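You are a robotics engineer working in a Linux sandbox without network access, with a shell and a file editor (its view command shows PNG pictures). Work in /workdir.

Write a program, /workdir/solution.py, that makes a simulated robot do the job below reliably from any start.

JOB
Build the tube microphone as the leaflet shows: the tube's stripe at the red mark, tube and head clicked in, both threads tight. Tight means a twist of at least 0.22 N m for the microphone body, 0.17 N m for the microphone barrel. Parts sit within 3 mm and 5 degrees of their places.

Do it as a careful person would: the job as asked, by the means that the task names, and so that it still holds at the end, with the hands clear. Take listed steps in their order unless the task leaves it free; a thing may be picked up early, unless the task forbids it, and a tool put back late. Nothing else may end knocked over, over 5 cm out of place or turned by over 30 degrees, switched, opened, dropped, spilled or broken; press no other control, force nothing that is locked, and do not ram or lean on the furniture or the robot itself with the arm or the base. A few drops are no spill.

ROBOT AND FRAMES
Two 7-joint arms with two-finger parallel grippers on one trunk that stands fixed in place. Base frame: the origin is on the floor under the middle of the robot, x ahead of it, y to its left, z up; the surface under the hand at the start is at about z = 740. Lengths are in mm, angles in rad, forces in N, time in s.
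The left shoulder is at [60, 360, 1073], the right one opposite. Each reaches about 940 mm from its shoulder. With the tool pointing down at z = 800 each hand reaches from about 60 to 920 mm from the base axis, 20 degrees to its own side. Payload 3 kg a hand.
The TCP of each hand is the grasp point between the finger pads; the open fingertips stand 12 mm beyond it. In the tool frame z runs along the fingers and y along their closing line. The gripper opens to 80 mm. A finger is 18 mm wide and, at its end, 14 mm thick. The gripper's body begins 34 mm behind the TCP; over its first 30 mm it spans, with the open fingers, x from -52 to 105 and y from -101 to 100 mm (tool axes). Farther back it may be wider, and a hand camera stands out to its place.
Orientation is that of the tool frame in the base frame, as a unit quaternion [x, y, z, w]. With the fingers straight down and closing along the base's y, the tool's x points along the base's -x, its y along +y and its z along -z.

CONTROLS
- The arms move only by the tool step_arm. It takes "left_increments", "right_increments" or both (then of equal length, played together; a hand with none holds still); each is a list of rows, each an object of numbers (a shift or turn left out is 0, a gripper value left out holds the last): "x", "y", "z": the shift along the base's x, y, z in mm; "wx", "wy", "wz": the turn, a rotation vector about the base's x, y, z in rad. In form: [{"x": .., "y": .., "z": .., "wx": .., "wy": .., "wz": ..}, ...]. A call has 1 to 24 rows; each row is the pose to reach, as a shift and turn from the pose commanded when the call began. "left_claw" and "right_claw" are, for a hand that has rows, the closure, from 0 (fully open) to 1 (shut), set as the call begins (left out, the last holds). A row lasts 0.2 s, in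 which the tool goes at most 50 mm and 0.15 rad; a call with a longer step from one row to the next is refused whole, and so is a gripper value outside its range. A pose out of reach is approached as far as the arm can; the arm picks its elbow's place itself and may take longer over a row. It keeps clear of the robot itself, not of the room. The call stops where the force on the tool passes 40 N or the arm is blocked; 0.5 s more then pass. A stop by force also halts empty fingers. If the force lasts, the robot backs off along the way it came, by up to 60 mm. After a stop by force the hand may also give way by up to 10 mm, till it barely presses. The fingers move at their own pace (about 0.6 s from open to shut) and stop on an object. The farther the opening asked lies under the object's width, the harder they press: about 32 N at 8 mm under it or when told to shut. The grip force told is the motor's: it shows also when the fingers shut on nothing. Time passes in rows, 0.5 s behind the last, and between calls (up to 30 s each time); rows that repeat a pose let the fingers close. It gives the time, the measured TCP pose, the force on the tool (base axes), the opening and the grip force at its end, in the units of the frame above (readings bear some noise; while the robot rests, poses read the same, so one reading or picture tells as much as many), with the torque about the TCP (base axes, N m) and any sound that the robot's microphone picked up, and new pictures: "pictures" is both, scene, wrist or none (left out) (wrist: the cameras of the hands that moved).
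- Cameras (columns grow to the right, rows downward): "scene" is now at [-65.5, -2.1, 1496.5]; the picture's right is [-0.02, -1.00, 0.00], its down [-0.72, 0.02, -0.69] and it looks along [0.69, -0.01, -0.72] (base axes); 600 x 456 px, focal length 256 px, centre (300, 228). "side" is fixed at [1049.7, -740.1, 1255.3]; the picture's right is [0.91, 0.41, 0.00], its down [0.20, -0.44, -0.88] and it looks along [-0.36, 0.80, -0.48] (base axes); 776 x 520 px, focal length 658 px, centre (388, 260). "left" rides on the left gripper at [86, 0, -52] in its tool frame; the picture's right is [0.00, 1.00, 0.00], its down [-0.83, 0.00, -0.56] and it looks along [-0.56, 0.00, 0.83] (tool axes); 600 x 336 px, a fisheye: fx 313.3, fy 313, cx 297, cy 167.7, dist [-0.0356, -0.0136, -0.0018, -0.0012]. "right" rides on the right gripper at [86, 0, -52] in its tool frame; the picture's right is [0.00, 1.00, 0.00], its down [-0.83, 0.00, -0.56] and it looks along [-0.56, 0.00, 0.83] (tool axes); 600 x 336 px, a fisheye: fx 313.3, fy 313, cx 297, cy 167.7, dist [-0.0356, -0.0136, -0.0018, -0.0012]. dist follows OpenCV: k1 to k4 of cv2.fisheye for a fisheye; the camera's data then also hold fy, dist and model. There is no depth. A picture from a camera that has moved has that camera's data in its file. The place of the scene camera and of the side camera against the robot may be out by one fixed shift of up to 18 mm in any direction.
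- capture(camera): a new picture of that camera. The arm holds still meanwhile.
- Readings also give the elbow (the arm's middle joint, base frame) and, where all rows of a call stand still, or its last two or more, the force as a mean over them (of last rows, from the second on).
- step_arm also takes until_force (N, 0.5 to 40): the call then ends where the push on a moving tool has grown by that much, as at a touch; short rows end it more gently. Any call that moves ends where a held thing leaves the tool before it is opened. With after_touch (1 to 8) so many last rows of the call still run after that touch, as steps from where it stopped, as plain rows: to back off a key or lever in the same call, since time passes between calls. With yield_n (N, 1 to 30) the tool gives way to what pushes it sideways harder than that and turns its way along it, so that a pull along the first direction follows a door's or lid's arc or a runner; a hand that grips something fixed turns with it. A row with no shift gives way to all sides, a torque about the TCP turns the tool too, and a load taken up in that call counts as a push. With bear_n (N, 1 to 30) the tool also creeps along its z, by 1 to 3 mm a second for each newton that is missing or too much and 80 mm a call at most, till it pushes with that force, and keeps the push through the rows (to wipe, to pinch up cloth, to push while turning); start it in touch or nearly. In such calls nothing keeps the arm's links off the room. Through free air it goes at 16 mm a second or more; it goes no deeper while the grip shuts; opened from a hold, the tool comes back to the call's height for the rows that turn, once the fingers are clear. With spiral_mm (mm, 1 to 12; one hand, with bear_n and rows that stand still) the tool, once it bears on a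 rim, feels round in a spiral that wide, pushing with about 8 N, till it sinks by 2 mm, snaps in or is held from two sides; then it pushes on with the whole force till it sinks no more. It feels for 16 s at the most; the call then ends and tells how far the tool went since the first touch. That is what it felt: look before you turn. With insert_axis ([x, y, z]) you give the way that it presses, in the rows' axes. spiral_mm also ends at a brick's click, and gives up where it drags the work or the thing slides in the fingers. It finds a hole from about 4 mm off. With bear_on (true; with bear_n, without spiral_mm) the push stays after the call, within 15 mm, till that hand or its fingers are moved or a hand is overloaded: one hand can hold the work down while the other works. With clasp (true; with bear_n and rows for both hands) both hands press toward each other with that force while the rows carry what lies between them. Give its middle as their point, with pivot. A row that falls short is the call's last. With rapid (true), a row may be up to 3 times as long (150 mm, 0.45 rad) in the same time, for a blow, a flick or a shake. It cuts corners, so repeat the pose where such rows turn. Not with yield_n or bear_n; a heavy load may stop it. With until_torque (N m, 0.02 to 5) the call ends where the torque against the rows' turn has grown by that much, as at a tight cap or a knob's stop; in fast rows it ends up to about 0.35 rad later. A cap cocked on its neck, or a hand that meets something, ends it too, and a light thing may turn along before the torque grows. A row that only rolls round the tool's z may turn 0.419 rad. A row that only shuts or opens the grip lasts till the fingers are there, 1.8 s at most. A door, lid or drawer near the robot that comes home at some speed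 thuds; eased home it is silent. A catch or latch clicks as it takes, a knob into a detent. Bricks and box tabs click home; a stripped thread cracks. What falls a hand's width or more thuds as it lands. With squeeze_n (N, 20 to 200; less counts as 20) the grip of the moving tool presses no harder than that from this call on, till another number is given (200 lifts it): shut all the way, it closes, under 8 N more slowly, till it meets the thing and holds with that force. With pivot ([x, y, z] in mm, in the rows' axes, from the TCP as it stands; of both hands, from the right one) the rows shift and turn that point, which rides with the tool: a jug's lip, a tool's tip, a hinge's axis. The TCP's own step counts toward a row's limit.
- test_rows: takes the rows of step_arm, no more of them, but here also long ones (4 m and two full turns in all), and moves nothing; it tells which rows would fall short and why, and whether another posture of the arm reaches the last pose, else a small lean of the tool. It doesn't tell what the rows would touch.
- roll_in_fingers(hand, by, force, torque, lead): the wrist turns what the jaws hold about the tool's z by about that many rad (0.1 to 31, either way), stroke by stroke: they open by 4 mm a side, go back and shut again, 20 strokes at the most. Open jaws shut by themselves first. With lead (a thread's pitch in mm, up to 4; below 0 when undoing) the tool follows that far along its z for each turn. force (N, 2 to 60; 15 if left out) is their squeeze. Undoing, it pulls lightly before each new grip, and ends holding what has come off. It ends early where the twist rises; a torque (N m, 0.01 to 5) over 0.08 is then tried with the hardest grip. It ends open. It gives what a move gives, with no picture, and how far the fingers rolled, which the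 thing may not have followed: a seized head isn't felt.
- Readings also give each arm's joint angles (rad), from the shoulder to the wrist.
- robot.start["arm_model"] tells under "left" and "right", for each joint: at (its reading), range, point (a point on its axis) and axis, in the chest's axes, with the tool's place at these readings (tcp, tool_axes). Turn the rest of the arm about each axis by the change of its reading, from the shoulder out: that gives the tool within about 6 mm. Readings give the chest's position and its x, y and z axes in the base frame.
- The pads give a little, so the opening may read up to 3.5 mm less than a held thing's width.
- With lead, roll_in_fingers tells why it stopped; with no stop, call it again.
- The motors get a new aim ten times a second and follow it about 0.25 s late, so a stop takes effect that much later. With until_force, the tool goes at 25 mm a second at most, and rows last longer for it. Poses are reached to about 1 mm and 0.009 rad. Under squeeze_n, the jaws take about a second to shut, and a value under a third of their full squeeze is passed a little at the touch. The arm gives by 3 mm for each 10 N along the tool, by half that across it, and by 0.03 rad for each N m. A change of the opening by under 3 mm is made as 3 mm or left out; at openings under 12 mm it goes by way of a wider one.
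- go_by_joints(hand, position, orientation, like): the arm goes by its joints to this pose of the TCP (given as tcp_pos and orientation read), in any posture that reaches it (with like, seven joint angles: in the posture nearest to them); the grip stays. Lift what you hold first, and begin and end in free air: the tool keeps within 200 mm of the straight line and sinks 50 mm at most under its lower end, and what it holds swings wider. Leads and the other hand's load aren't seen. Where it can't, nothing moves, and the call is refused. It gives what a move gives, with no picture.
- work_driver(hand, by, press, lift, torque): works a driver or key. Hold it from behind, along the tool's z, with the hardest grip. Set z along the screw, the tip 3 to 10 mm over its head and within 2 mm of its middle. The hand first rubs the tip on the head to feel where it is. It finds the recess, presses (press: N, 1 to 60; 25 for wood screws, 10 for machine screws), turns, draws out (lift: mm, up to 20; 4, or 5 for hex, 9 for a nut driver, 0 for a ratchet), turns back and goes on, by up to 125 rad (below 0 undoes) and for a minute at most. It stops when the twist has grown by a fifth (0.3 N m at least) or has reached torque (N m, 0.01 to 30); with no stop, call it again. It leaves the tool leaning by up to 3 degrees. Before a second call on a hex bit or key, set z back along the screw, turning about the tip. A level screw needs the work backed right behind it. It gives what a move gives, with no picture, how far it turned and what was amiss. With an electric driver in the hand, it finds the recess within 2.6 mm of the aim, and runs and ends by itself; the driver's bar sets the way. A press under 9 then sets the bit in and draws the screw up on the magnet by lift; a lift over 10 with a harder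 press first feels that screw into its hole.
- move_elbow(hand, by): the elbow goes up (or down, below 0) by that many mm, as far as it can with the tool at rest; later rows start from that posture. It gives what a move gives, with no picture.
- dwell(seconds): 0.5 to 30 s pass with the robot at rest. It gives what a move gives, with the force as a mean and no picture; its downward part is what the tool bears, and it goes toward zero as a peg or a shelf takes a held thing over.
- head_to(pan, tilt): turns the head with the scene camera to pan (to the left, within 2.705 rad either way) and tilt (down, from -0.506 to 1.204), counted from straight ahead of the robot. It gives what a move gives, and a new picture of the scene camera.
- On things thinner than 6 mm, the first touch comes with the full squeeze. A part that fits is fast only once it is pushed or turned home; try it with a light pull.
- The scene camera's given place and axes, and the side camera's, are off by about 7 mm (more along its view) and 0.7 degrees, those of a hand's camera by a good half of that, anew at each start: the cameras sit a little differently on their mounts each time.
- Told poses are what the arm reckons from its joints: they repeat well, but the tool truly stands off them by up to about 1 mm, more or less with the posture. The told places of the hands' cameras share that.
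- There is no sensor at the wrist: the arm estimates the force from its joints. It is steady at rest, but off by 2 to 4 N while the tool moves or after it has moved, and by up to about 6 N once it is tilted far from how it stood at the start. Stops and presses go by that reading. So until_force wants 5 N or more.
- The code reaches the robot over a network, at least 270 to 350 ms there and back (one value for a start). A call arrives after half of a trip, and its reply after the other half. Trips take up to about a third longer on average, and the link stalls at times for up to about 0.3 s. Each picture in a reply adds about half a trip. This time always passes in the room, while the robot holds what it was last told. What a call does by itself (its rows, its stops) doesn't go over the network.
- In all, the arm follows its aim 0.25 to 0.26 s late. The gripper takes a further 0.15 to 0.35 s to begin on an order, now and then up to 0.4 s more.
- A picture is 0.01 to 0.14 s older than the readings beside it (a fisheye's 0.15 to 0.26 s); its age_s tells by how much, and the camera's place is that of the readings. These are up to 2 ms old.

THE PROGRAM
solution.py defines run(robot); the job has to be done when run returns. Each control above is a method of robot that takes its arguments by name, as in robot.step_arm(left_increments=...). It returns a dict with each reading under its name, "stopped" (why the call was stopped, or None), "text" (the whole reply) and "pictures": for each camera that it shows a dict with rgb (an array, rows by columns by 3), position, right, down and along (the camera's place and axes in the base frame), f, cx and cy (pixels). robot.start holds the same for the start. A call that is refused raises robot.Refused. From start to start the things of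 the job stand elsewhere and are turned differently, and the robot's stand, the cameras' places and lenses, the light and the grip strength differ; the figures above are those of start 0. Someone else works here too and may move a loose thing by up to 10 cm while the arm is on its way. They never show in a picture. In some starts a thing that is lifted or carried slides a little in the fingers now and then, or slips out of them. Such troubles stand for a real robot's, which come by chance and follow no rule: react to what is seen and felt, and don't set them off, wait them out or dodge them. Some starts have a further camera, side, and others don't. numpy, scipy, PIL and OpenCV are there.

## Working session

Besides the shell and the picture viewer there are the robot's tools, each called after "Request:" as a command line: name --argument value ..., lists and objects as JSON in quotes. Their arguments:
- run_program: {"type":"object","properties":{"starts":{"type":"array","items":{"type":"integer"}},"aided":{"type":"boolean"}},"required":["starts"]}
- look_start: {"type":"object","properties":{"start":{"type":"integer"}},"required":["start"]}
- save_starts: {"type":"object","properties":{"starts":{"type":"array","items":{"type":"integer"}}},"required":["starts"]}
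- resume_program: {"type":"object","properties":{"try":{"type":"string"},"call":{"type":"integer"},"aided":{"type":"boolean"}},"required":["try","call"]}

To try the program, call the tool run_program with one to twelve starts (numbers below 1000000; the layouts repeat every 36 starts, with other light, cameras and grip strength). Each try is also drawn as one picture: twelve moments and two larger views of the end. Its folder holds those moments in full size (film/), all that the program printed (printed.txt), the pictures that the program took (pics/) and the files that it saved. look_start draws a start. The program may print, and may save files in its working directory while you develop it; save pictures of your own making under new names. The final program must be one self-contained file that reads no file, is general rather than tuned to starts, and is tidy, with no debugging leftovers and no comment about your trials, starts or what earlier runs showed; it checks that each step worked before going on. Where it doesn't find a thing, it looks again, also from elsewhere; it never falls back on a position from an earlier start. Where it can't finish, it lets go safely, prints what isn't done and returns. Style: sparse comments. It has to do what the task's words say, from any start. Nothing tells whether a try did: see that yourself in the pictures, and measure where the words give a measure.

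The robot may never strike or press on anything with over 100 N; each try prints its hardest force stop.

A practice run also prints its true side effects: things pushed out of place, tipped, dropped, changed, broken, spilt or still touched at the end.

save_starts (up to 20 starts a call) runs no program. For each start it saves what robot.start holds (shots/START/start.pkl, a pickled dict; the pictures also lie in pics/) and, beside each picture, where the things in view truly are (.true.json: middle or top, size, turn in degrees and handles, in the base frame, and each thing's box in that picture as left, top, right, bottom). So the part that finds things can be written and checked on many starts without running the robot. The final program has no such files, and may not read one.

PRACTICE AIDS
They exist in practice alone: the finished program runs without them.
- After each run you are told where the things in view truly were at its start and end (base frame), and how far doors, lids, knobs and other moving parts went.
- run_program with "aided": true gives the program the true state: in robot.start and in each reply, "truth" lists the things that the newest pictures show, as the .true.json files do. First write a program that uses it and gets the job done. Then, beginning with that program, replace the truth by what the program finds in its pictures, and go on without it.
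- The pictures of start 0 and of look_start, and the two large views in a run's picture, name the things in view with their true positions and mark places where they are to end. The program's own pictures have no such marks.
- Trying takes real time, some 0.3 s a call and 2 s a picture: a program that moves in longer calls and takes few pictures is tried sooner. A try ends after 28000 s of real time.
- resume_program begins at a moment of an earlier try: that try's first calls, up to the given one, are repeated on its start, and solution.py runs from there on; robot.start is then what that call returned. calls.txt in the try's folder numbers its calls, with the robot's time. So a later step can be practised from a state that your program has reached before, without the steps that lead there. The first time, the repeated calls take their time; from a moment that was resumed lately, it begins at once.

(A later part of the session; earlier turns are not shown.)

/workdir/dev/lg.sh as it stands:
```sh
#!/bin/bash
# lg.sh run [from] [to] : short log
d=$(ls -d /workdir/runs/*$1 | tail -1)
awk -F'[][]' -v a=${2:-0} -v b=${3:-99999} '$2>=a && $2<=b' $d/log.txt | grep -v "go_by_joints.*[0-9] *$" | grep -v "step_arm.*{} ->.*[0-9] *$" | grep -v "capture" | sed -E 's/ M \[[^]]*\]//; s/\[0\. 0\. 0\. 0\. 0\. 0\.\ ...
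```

Request:
run_program --starts '[108,109,110,111,112,113]' --aided true

```text
start 108: the program ran to its end; ended at 1617 s after 724 calls; force stops 0; side effects: none; picture: runs/020_start108/film.png
truly, at the start (base frame, mm): microphone foot middle [775.0, 28.0, 762.0], turned -165.0 degrees; shock washer middle [643.0, -176.0, 747.0], turned -14.0 degrees; tube damper ring middle [498.0, 58.0, 746.0], turned 52.0 degrees; pop shield middle [590.0, 332.0, 852.0], turned 90.0 degrees; microphone body middle [542.0, -238.0, 764.0], turned 93.0 degrees; microphone tube middle [656.0, 166.0, 756.0], turned -23.0 degrees; microphone barrel middle [692.0, -355.0, 766.0], turned 154.0 degrees; capsule head middle [532.0, 222.0, 760.0], turned -154.0 degrees; leaflet middle [356.0, -42.0, 873.0], turned 90.0 degrees; drum head middle [440.0, -655.0, 809.0], turned -90.0 degrees
truly, at the end (base frame, mm): microphone foot middle [679.0, -22.0, 762.0], turned -151.0 degrees; shock washer middle [705.0, -8.0, 766.0], turned 0.0 degrees; tube damper ring middle [705.0, -7.0, 845.0], turned 45.0 degrees; pop shield middle [633.0, -47.0, 871.0], turned 30.0 degrees; microphone body middle [705.0, -7.0, 797.0], turned -60.0 degrees; microphone tube middle [705.0, -7.0, 844.0], turned -61.0 degrees; microphone barrel middle [705.0, -7.0, 851.0], turned -90.0 degrees; capsule head middle [705.0, -7.0, 928.0], turned -112.0 degrees; drum head middle [440.0, -655.0, 809.0], turned -90.0 degrees
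[48] Trouble with the foot: the fingers didn't get hold of the foot.
[287] Trouble with the ring: the ring doesn't go on.
[299] Trouble with the ring: the ring doesn't sit in its place.
[397] Trouble with the head: the fingers didn't get hold of the head.
[443] Trouble with the head: the fingers didn't get hold of the head.
[490] Trouble with the head: the fingers didn't get hold of the head.
[537] Trouble with the head: the fingers didn't get hold of the head.
[584] Trouble with the head: the fingers didn't get hold of the head.
[724] The microphone is built.
[724] calls 724 real 1844

start 109: the program ran to its end; ended at 342 s after 144 calls; force stops 1, the hardest at 40 N; side effects: none; picture: runs/020_start109/film.png
truly, at the start (base frame, mm): microphone foot middle [753.0, 7.0, 762.0], turned -158.0 degrees; shock washer middle [668.0, -393.0, 747.0], turned -153.0 degrees; tube damper ring middle [492.0, 207.0, 746.0], turned 101.0 degrees; pop shield middle [590.0, 282.0, 852.0], turned 90.0 degrees; microphone body middle [598.0, -80.0, 764.0], turned -50.0 degrees; microphone tube middle [690.0, 137.0, 756.0], turned -44.0 degrees; microphone barrel middle [687.0, -202.0, 766.0], turned 160.0 degrees; capsule head middle [759.0, 164.0, 765.0], turned -96.0 degrees; leaflet middle [367.0, -62.0, 873.0], turned 92.0 degrees
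truly, at the end (base frame, mm): microphone foot middle [680.0, -2.0, 762.0], turned 151.0 degrees; shock washer middle [591.0, -329.0, 747.0], turned 180.0 degrees; tube damper ring middle [492.0, 207.0, 746.0], turned 101.0 degrees; pop shield middle [590.0, 282.0, 852.0], turned 90.0 degrees; microphone body middle [598.0, -80.0, 764.0], turned -50.0 degrees; microphone tube middle [690.0, 137.0, 756.0], turned -44.0 degrees; microphone barrel middle [687.0, -202.0, 766.0], turned 160.0 degrees; capsule head middle [759.0, 164.0, 765.0], turned -96.0 degrees; drum head middle [440.0, -705.0, 809.0], turned -90.0 degrees
[80] Trouble with the washer: the washer doesn't go on.
[91] Trouble with the washer: the washer doesn't go on.
[102] Trouble with the washer: the washer doesn't go on.
[113] Trouble with the washer: the washer doesn't go on.
[124] Trouble with the washer: the washer doesn't go on.
[135] Trouble with the washer: the washer doesn't go on.
[135] Stopped: the washer couldn't be put in place.
[144] Not fitted: washer, body, tube, ring, barrel, head, shield.
[144] calls 144 real 620

start 110: the program ran to its end; ended at 1012 s after 439 calls; force stops 0; side effects: none; picture: runs/020_start110/film.png
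truly, at the start (base frame, mm): microphone foot middle [572.0, -107.0, 762.0], turned 92.0 degrees; shock washer middle [689.0, -113.0, 747.0], turned 138.0 degrees; tube damper ring middle [818.0, 37.0, 746.0], turned -52.0 degrees; pop shield middle [590.0, 332.0, 852.0], turned 90.0 degrees; microphone body middle [561.0, -361.0, 764.0], turned 109.0 degrees; microphone tube middle [678.0, 134.0, 756.0], turned 149.0 degrees; microphone barrel middle [679.0, -295.0, 766.0], turned 91.0 degrees; capsule head middle [692.0, 242.0, 765.0], turned -179.0 degrees; leaflet middle [368.0, -41.0, 873.0], turned 92.0 degrees; drum head middle [440.0, -655.0, 809.0], turned -90.0 degrees
truly, at the end (base frame, mm): microphone foot middle [572.0, -108.0, 762.0], turned 91.0 degrees; shock washer middle [573.0, -138.0, 766.0], turned 136.0 degrees; tube damper ring middle [572.0, -138.0, 844.0], turned -89.0 degrees; pop shield middle [570.0, -56.0, 871.0], turned 92.0 degrees; microphone body middle [572.0, -138.0, 797.0], turned 15.0 degrees; microphone tube middle [572.0, -138.0, 843.0], turned 15.0 degrees; microphone barrel middle [572.0, -138.0, 851.0], turned -104.0 degrees; capsule head middle [572.0, -138.0, 928.0], turned 133.0 degrees; drum head middle [440.0, -655.0, 809.0], turned -90.0 degrees
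[58] Trouble with the washer: the washer doesn't sit in its place.
[91] Trouble with the washer: no hand can take the washer.
[335] Trouble with the head: stopped (left hand): the held thing left the tool; the commanded pose is now the measured one.
[336] Trouble with the head: the head has slipped out of the fingers.
[439] The microphone is built.
[439] calls 439 real 1343

start 111: the program ran to its end; ended at 1030 s after 434 calls; force stops 0; side effects: none; picture: runs/020_start111/film.png
truly, at the start (base frame, mm): microphone foot middle [852.0, -262.0, 762.0], turned 180.0 degrees; shock washer middle [630.0, -247.0, 747.0], turned 70.0 degrees; tube damper ring middle [752.0, 222.0, 746.0], turned 68.0 degrees; pop shield middle [590.0, 332.0, 852.0], turned 90.0 degrees; microphone body middle [649.0, -13.0, 764.0], turned 39.0 degrees; microphone tube middle [589.0, 117.0, 756.0], turned 115.0 degrees; microphone barrel middle [794.0, -8.0, 766.0], turned -177.0 degrees; capsule head middle [449.0, 326.0, 765.0], turned -52.0 degrees; leaflet middle [363.0, -35.0, 873.0], turned 93.0 degrees
truly, at the end (base frame, mm): microphone foot middle [620.0, -122.0, 762.0], turned 176.0 degrees; shock washer middle [650.0, -124.0, 766.0], turned 69.0 degrees; tube damper ring middle [650.0, -124.0, 844.0], turned 9.0 degrees; pop shield middle [568.0, -119.0, 871.0], turned -3.0 degrees; microphone body middle [650.0, -124.0, 797.0], turned 8.0 degrees; microphone tube middle [650.0, -124.0, 843.0], turned 9.0 degrees; microphone barrel middle [650.0, -124.0, 851.0], turned 68.0 degrees; capsule head middle [651.0, -124.0, 928.0], turned 37.0 degrees; drum head middle [440.0, -655.0, 809.0], turned -90.0 degrees
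[43] Trouble with the foot: the foot has slipped out of the fingers.
[391] Trouble with the head: the head doesn't sit in its place.
[434] The microphone is built.
[434] calls 434 real 1375

start 112: the program ran to its end; ended at 808 s after 332 calls; force stops 0; side effects: none; picture: runs/020_start112/film.png
truly, at the start (base frame, mm): microphone foot middle [816.0, 110.0, 762.0], turned -10.0 degrees; shock washer middle [566.0, -84.0, 747.0], turned -119.0 degrees; tube damper ring middle [519.0, 222.0, 746.0], turned -53.0 degrees; pop shield middle [590.0, 432.0, 852.0], turned 90.0 degrees; microphone body middle [783.0, -122.0, 764.0], turned 177.0 degrees; microphone tube middle [765.0, 266.0, 756.0], turned 137.0 degrees; microphone barrel middle [625.0, 90.0, 766.0], turned -77.0 degrees; capsule head middle [508.0, 360.0, 765.0], turned 168.0 degrees; leaflet middle [365.0, 48.0, 873.0], turned 90.0 degrees
truly, at the end (base frame, mm): microphone foot middle [718.0, 1.0, 762.0], turned 69.0 degrees; shock washer middle [706.0, -27.0, 766.0], turned -111.0 degrees; tube damper ring middle [519.0, 222.0, 746.0], turned -53.0 degrees; pop shield middle [590.0, 432.0, 852.0], turned 90.0 degrees; microphone body middle [789.0, -23.0, 765.0], turned 161.0 degrees; microphone tube middle [765.0, 266.0, 756.0], turned 137.0 degrees; microphone barrel middle [625.0, 90.0, 766.0], turned -77.0 degrees; capsule head middle [508.0, 360.0, 765.0], turned 168.0 degrees; drum head middle [440.0, -555.0, 809.0], turned -90.0 degrees
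[54] Trouble with the foot: the foot isn't where it was set down.
[129] Trouble with the foot: the foot isn't where it was set down.
[222] Trouble with the body: stopped (right hand): the held thing left the tool; the commanded pose is now the measured one.
[223] Trouble with the body: the body has slipped out of the fingers.
[254] Trouble with the body: no hand can take the body.
[270] Trouble with the body: the fingers didn't get hold of the body.
[300] Trouble with the body: no hand can take the body.
[330] Trouble with the body: no hand can take the body.
[330] Stopped: the body couldn't be put in place.
[332] Not fitted: body, tube, ring, barrel, head, shield.
[332] calls 332 real 948

start 113: the program ran to its end; ended at 936 s after 412 calls; force stops 0; side effects: none; picture: runs/020_start113/film.png
truly, at the start (base frame, mm): microphone foot middle [503.0, -127.0, 762.0], turned 58.0 degrees; shock washer middle [703.0, -38.0, 747.0], turned 117.0 degrees; tube damper ring middle [739.0, -149.0, 746.0], turned -127.0 degrees; pop shield middle [710.0, -382.0, 852.0], turned -90.0 degrees; microphone body middle [360.0, 101.0, 764.0], turned -11.0 degrees; microphone tube middle [553.0, -286.0, 756.0], turned 136.0 degrees; microphone barrel middle [653.0, 95.0, 766.0], turned -76.0 degrees; capsule head middle [695.0, -442.0, 765.0], turned 75.0 degrees
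truly, at the end (base frame, mm): microphone foot middle [503.0, -127.0, 762.0], turned 58.0 degrees; shock washer middle [488.0, -152.0, 766.0], turned 160.0 degrees; tube damper ring middle [487.0, -153.0, 844.0], turned -178.0 degrees; pop shield middle [531.0, -83.0, 871.0], turned -122.0 degrees; microphone body middle [487.0, -152.0, 797.0], turned 163.0 degrees; microphone tube middle [487.0, -152.0, 843.0], turned 163.0 degrees; microphone barrel middle [487.0, -152.0, 851.0], turned -92.0 degrees; capsule head middle [487.0, -152.0, 928.0], turned 66.0 degrees
[192] Trouble with the ring: the ring doesn't go on.
[279] Trouble with the head: no hand can take the head.
[412] The microphone is built.
[412] calls 412 real 1245
```

```bash
cd /workdir/dev; W=250 ./lg.sh start108 25 62;  W=250 ./lg.sh start108 262 304
```

```text
[25] best leaflet q 0.31 [358.05 -40.39 740. ] hd 90 tilt 0
[25] best rack q 0.39 [589.02 271.09 740. ] hd -90 tilt 0
[25] best foot q 0.57 [773.78 29.22 740. ] hd -165 tilt 0
[25] best ring q 0.44 [496.57 59.18 740. ] hd 0 tilt 0
[25] best barrel q 0.55 [ 643.15 -332.79 764.65] hd -26 tilt 90
[25] best body q 0.48 [ 539.95 -236.27 740. ] hd 2 tilt 0
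[25] best tube q 0.40 [648.15 146.62 757.63] hd 72 tilt 96
[25] best head q 0.42 [538.54 231.25 764.77] hd 61 tilt 66
[25] best washer q 0.65 [ 641.19 -174.38 740. ] hd 0 tilt 0
[32] spot tube True [647.43 146.72 757.6 ] hd 68 tilt 96
[32] CHECKPOINT foot
[32] choose ring None
[32] choose ring left w39 cost 0.22
[32] choose barrel right w52 cost 0.00
[32] choose body right w52 cost 0.00
[32] choose tube left w33 cost 0.00
[32] choose head None
[32] choose washer right w43 cost 0.00
[32] choose shield left w10 cost 0.00
[32] choose washer right w43 cost 0.00
[32] choose body right w52 cost 0.00
[32] choose tube left w33 cost 0.00
[32] choose ring None
[32] choose ring left w39 cost 0.22
[32] choose barrel right w52 cost 0.00
[32] choose head None
[32] foot_move [773.78 29.22 740. ] hd -165 tilt 0 -> [680. -20. 740.] hd -150 tilt 0 left 0.38
[33] t93 step_arm left {'left_claw': 0.68} -> [652.7 161.1 866.5] F [-0.9 0.2 -0.8] w 26.0 0.0 
[35] spot foot True [772.91 27.38 740. ] hd -165 tilt 0
[38] best foot q 0.32 [774.94 26.36 740. ] hd 15 tilt 0
[38] spot foot True [774.94 26.36 740. ] hd 15 tilt 0
[38] choose ring None
[38] choose ring right w39 cost 0.22
[38] choose barrel right w52 cost 0.00
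[38] choose body right w52 cost 0.00
[38] choose tube left w33 cost 0.00
[38] choose head None
[38] choose washer right w43 cost 0.00
[38] choose shield left w10 cost 0.00
[38] choose washer right w43 cost 0.00
[38] choose body right w52 cost 0.00
[38] choose tube left w33 cost 0.00
[38] choose ring None
[38] choose ring right w39 cost 0.22
[38] choose barrel right w52 cost 0.00
[38] choose head None
[38] foot_move [774.94 26.36 740. ] hd 15 tilt 0 -> [700. 20. 740.] hd 60 tilt 0 left 0.00
[40] best foot q 0.36 [773.69 29.1 740. ] hd 15 tilt 0
[40] spot foot True [773.69 29.1 740. ] hd 15 tilt 0
[43] spot foot True [773.85 27.33 740. ] hd 16 tilt 0
[47] t121 step_arm left [ -0. 0. -25. 0. 0. 0.] {'until_force': 12} -> [745.8 18.4 791.1] F [-1.6 0.3 0.4] w 25.8 0.1 stopped in row 5 (left hand): felt; 
[48] PRINT Trouble with the foot: the fingers didn't get hold of the foot.
[263] fit group sight_work 0.74 at [678.04 -21.74 739.98] moved [ 0.1 0.38 -0.07] [-0. -0. -0.07]
[263] fit tube stands_at 0.85 at [704.7 -7.54 820.75] moved [-0.09 -0.05 0.41] [ 0.05 0.19 -0. ]
[263] stands_at tube 0.4 TRUE tube [705.0, -7.0, 843.0] yaw -50.0 tilt 0 z [807.0, 879.0]
[263] DONE tube
[263] CHECKPOINT ring
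[263] choose ring None
[263] choose ring right w39 cost 0.22
[264] t673 step_arm right {'right_claw': 0.31} -> [704.5 -7.9 909.2] F [-0.5 1.3 -1.9] w 55.4 0.0 
[267] spot ring True [498.41 58.26 740. ] hd 0 tilt 0
[270] best ring q 0.44 [498. 58.35 740. ] hd 0 tilt 0
[270] spot ring True [498. 58.35 740. ] hd 0 tilt 0
[274] t686 step_arm right [ -3.61 -0.97 -24.72 0. 0. 0. ] {'until_force': 12} -> [498.1 57.7 754.3] F [1.2 1.7 1.9] w 55.4 0.0 
[275] t688 step_arm right {'right_claw': 0.56} -> [498.1 57.8 754.6] F [1.3 1.7 2.2] w 35.2 2.8 stopped in row 3 (right hand): the held thing left the tool; 
[279] fit ring <genexpr> 0.47 at [704.2 -7.39 908.27] moved [-0.66 -0.04 0.54] [ 0. 0. -0.]
[279] fit ring <genexpr> 0.45 at [703.82 -7.59 908.02] moved [-1.05 -0.02 0.85] [ 0. 0.18 -0. ]
[279] fit group sight_work 0.80 at [678.3 -21.7 739.89] moved [ 0.26 0.04 -0.09] [-0. -0. 0.03]
[281] fit ring <genexpr> 0.45 at [704.86 -7.04 890.96] moved [-0.36 -0.04 0.24] [-0. 0. 0.]
[281] fit ring <genexpr> 0.46 at [705.31 -6.87 891.2 ] moved [ 0.08 -0.01 -0.08] [ 0. 0.23 -0. ]
[281] fit group sight_work 0.77 at [678.26 -21.47 739.84] moved [-0.04 0.22 -0.06] [-0. -0. 0.04]
[283] fit ring <genexpr> 0.41 at [704.26 -7.46 882.88] moved [-0.42 -0.03 0.29] [ 0. 0. -0.]
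[283] fit ring <genexpr> 0.37 at [703.6 -7.77 882.33] moved [-1.05 -0.04 0.95] [ 0. 0.25 -0. ]
[283] fit group sight_work 0.76 at [678.22 -21.71 739.85] moved [-0.04 -0.24 0.02] [-0. -0. 0.]
[285] t703 step_arm right [ 0. 0. -49. 0. 0. 0.] {'until_force': 7} -> [706.7 -7.5 877.9] F [0. 1.3 2.3] w 37.7 11.6 stopped in row 9 (right hand): felt; 
[285] height right ring 26.1
[286] t712 step_arm right {'bear_n': 10, 'spiral_mm': 3, 'insert_axis': [0, 0, -1]} -> [707.1 -6.5 875. ] F [-1.4 0.2 1.4] w 37.5 11.5 the right tool went since the first touch: [0.5, 0.6, -2.5] stopped in row 3 (right hand): it sank and bears again,
[286] height right ring 23.2
[287] t714 step_arm right [-0.49 -0.79 38.85 0.01 0.01 -0.03] {} -> [707.1 -7.6 913.6] F [-0.5 1.3 -1.8] w 37.5 12.9 heard: pop
[287] PRINT Trouble with the ring: the ring doesn't go on.
[289] fit ring <genexpr> 0.20 at [704.36 -6.82 909.59] moved [-0.56 -0.01 -0.99] [0. 0. 0.]
[289] fit ring <genexpr> 0.55 at [703.3 -7.4 912.09] moved [-2.15 0.06 -3.26] [ -0. -14.67 0. ]
[289] fit group sight_work 0.77 at [678.07 -21.65 739.86] moved [-0.15 0.06 0.01] [-0. -0. -0.06]
[291] fit ring <genexpr> 0.53 at [705.8 -6.89 891.1 ] moved [ 0.89 -0.07 -0.52] [0. 0. 0.]
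[291] fit ring <genexpr> 0.54 at [705.8 -6.87 891.88] moved [ 0.97 -0.08 -1.29] [ 0. -2.27 -0. ]
[291] fit group sight_work 0.75 at [677.87 -21.7 739.83] moved [-0.2 -0.04 -0.04] [-0. -0. 0.01]
[293] fit ring <genexpr> 0.55 at [704.28 -7.5 883.89] moved [ 0.16 -0.02 -0.18] [0. 0. 0.]
[293] fit ring <genexpr> 0.67 at [704.86 -7.2 885.2 ] moved [ 0.94 -0.04 -1.42] [ 0. -1.18 0. ]
[293] fit group sight_work 0.76 at [677.9 -21.89 739.83] moved [ 0.03 -0.19 0. ] [-0. -0. 0.05]
[295] t727 step_arm right [ 0. 0. -49. 0. 0. 0.] {'until_force': 7} -> [705.2 -8. 851.2] F [-0.2 1. 0.6] w 37.5 12.1 stopped in row 17 (right hand): felt; 
[295] height right ring 3.3
[295] height right ring 3.3
[296] t729 step_arm right [ 0. 0. -8. 0. 0. 0.] {'until_force': 10} -> [705. -7.7 851.1] F [0.6 0.3 0.5] w 37.5 12.4 stopped in row 5 (right hand): felt; 
[297] t731 step_arm right {'right_claw': 0.36} -> [704.9 -8.7 850.6] F [ 0.3 0.8 -0.5] w 51.5 0.0 
[299] fit group sight_work 0.72 at [678.24 -21.74 739.85] moved [0.34 0.15 0.02] [-0. -0. -0.01]
[299] fit ring stands_at 0.72 at [705.14 -7.41 840.31] moved [ 0.14 -0. 3.69] [-0.03 0.04 0. ]
[299] stands_at ring 3.7 TRUE ring [705.0, -8.0, 845.0] yaw 56.0 tilt 0 z [839.0, 851.0]
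[299] PRINT Trouble with the ring: the ring doesn't sit in its place.
[301] fit group sight_work 0.72 at [677.84 -21.28 739.78] moved [-0.4 0.46 -0.07] [-0. -0. -0.13]
[301] fit ring stands_at 0.67 at [704.76 -6.89 839.52] moved [0.13 0.12 2.97] [ 0.03 0.08 -0. ]
[301] stands_at ring 3.0 TRUE ring [705.0, -8.0, 845.0] yaw 56.0 tilt 0 z [839.0, 851.0]
[301] choose ring right w39 cost 0.00
[302] t738 step_arm right {'right_claw': 0.31} -> [704.9 -7.4 919.7] F [ 0. 0.7 -0.8] w 55.4 0.0 
[304] fit ring sight 0.66 at [705.3 -7.86 839.53] moved [ 0.54 -0.97 0.01] [ 0. -0.01 0. ]
```

```bash
cd /workdir/dev; W=250 ./lg.sh start108 385 398; W=200 ./lg.sh start108 432 443;  W=200 ./lg.sh start108 615 680 | grep -v "fit \|choose"; python3 sv.py r108 c3 38 41 44 389 392
```

```text
[387] spot head True [536.34 232.17 764.63] hd 61 tilt 67
[390] spot head True [536.19 232.32 764.75] hd 61 tilt 67
[394] t977 step_arm left [ 5.81 1.46 -24.27 0. 0. 0. ] {'until_force': 12} -> [536.8 230.6 764.4] F [-1.8 1.2 0. ] w 66.9 0.0 
[395] t980 step_arm left {'left_claw': 0.53} -> [536.9 230.7 764.6] F [-2. 1.2 0.2] w 44.2 32.3 
[396] t981 step_arm left {'left_claw': 0.16} -> [536.9 230.7 764.6] F [-2. 1.3 0.1] w 67.2 0.1 
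[397] PRINT Trouble with the head: the fingers didn't get hold of the head.
[433] spot head True [535.75 230.95 764.7 ] hd 59 tilt 67
[436] spot head True [535.61 231.26 764.65] hd 59 tilt 67
[440] t1068 step_arm left [ 5.66 1.21 -24.32 0. 0. 0. ] {'until_force': 12} -> [536. 229.8 764.4] F [-2. -0.9 -0.9] w 67.2 0.1 
[441] t1071 step_arm left {'left_claw': 0.53} -> [536.1 229.7 764.6] F [-1.9 -1. -1.2] w 44.4 32.3 
[442] t1072 step_arm left {'left_claw': 0.16} -> [536.1 229.7 764.6] F [-2.2 -0.9 -1.2] w 67.4 0.1 
[443] PRINT Trouble with the head: the fingers didn't get hold of the head.
[617] t1436 step_arm left {'left_claw': 0.18} -> [ 399.5 520. 1130. ] F [-2.1 0.3 0.7] w 67.4 0.1 
[621] spot head True [535.04 230.03 764.67] hd 57 tilt 67
[624] spot head True [534.86 230.09 764.43] hd 57 tilt 67
[628] t1450 step_arm left [ 6.08 1.8 -24.18 0. 0. 0. ] {'until_force': 12} -> [535.7 228.4 764.6] F [-2.4 -0.6 -1.3] w 67.4 0.0 
[629] t1453 step_arm left {'left_claw': 0.53} -> [535.7 228.4 764.7] F [-2.3 -0.7 -1.4] w 44.6 32.8 
[638] t1469 step_arm left [ 0. 0. -15. 0. 0. 0.] {'until_force': 6} -> [ 590.3 -241.6 765.2] F [-0.6 -1.5 -0.4] w 44.4 32.5 stopped in row 5 (left hand): felt; 
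[639] t1470 step_arm left {'left_claw': 0.24} -> [ 590.3 -241.6 765.2] F [-0.7 -1.3 -0.1] w 60.5 0.0 
[640] put_down left 
[643] t1480 step_arm right {'right_claw': 0.51} -> [ 400.2 -520.1 1130.1] F [ 0.5 -0.2 -0.7] w 39.1 0.0 
[646] best head q 0.57 [ 592.68 -276.8 765.12] hd 179 tilt 66
[646] spot head True [ 592.68 -276.8 765.12] hd 179 tilt 66
[648] spot head True [ 592.25 -276.59 765.11] hd 179 tilt 66
[651] spot head True [ 591.83 -277.15 765.6 ] hd 179 tilt 65
[655] t1501 step_arm right [-10.42 0.22 -22.72 0. 0. 0. ] {'until_force': 12} -> [ 623.5 -277.9 757.1] F [1.1 0.2 1.8] w 39.1 0.1 
[656] t1503 step_arm right {'right_claw': 0.86} -> [ 623.4 -278.2 757.2] F [1.2 0.4 1.8] w 21.6 33.0 
[662] t1514 step_arm left {'left_claw': 0.18} -> [ 400. 520.2 1130.2] F [-1.3 -1.1 -1.2] w 66.5 0.1 
[672] t1528 step_arm left [ -0.06 -18.14 -17.21 0. 0. 0. ] {'until_force': 12} -> [ 628.7 -200.6 859.8] F [-2.6 0.9 -1.4] w 66.5 0.1 
[673] t1529 step_arm left {'left_claw': 0.53} -> [ 628.8 -200.4 859.6] F [-1.9 1.2 -1.8] w 48.1 31.2 
[674] t1532 step_arm right {'right_claw': 0.0} -> [ 629.6 -226.6 840.1] F [-0.8 0.4 0.5] w 79.8 0.0 
[675] hand_over right Traceback (most recent call last):
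  File "/workdir/dev/sv.py", line 29, in <module>
    else: ims.append(show(V[int(a)],box,s,fits)); lab.append(a)
                          ~^^^^^^^^
KeyError: 41
```

```bash
cd /workdir/dev; ls -la; wc -l [a-z]_*.py
```

```text
total 208
drwxr-xr-x 2 agent agent  4096 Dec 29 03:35 .
drwxr-xr-x 9 agent agent  4096 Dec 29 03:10 ..
-rw-r--r-- 1 agent agent  1727 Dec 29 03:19 a_head.py
-rwxr-xr-x 1 agent agent   204 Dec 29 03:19 all.sh
-rw-r--r-- 1 agent agent  5637 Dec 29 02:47 b_solids.py
-rw-r--r-- 1 agent agent  1977 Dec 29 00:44 base0.py
-rwxr-xr-x 1 agent agent   242 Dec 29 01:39 build.sh
-rw-r--r-- 1 agent agent  8319 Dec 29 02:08 c_fit.py
-rw-r--r-- 1 agent agent  3784 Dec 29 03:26 d_parts.py
-rw-r--r-- 1 agent agent  4228 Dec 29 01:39 dv.py
-rw-r--r-- 1 agent agent  8839 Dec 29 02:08 e_find.py
-rw-r--r-- 1 agent agent  5828 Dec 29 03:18 f_arm.py
-rw-r--r-- 1 agent agent 10558 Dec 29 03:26 g_rig.py
-rw-r--r-- 1 agent agent  5706 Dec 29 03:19 h_scout.py
-rw-r--r-- 1 agent agent  1912 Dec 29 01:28 headings.pkl
-rw-r--r-- 1 agent agent 13335 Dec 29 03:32 i_hands.py
-rw-r--r-- 1 agent agent  5908 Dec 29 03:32 j_site.py
-rw-r--r-- 1 agent agent 11948 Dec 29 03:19 k_build.py
-rw-r--r-- 1 agent agent  1264 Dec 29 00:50 kin0.py
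-rwxr-xr-x 1 agent agent   406 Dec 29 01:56 lg.sh
-rw-r--r-- 1 agent agent    68 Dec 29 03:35 main.py
-rw-r--r-- 1 agent agent   776 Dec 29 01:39 main_a.py
-rw-r--r-- 1 agent agent   957 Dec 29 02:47 main_b.py
-rw-r--r-- 1 agent agent  2558 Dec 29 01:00 main_close.py
-rw-r--r-- 1 agent agent   858 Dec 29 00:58 main_survey.py
-rw-r--r-- 1 agent agent  4100 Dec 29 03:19 mock.py
-rw-r--r-- 1 agent agent   660 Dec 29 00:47 mont.py
-rw-r--r-- 1 agent agent  1793 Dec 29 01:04 mounts.pkl
-rw-r--r-- 1 agent agent  1399 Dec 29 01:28 off.py
-rwxr-xr-x 1 agent agent   130 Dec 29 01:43 resume.sh
-rw-r--r-- 1 agent agent  1646 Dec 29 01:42 sv.py
-rw-r--r-- 1 agent agent  1243 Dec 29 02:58 top.py
-rw-r--r-- 1 agent agent   278 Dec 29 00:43 truth.py
-rw-r--r-- 1 agent agent  5763 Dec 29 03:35 z_debug.py
   87 a_head.py
  162 b_solids.py
  175 c_fit.py
   63 d_parts.py
  162 e_find.py
  117 f_arm.py
  203 g_rig.py
  128 h_scout.py
  246 i_hands.py
  117 j_site.py
  258 k_build.py
   96 z_debug.py
 1814 total
```

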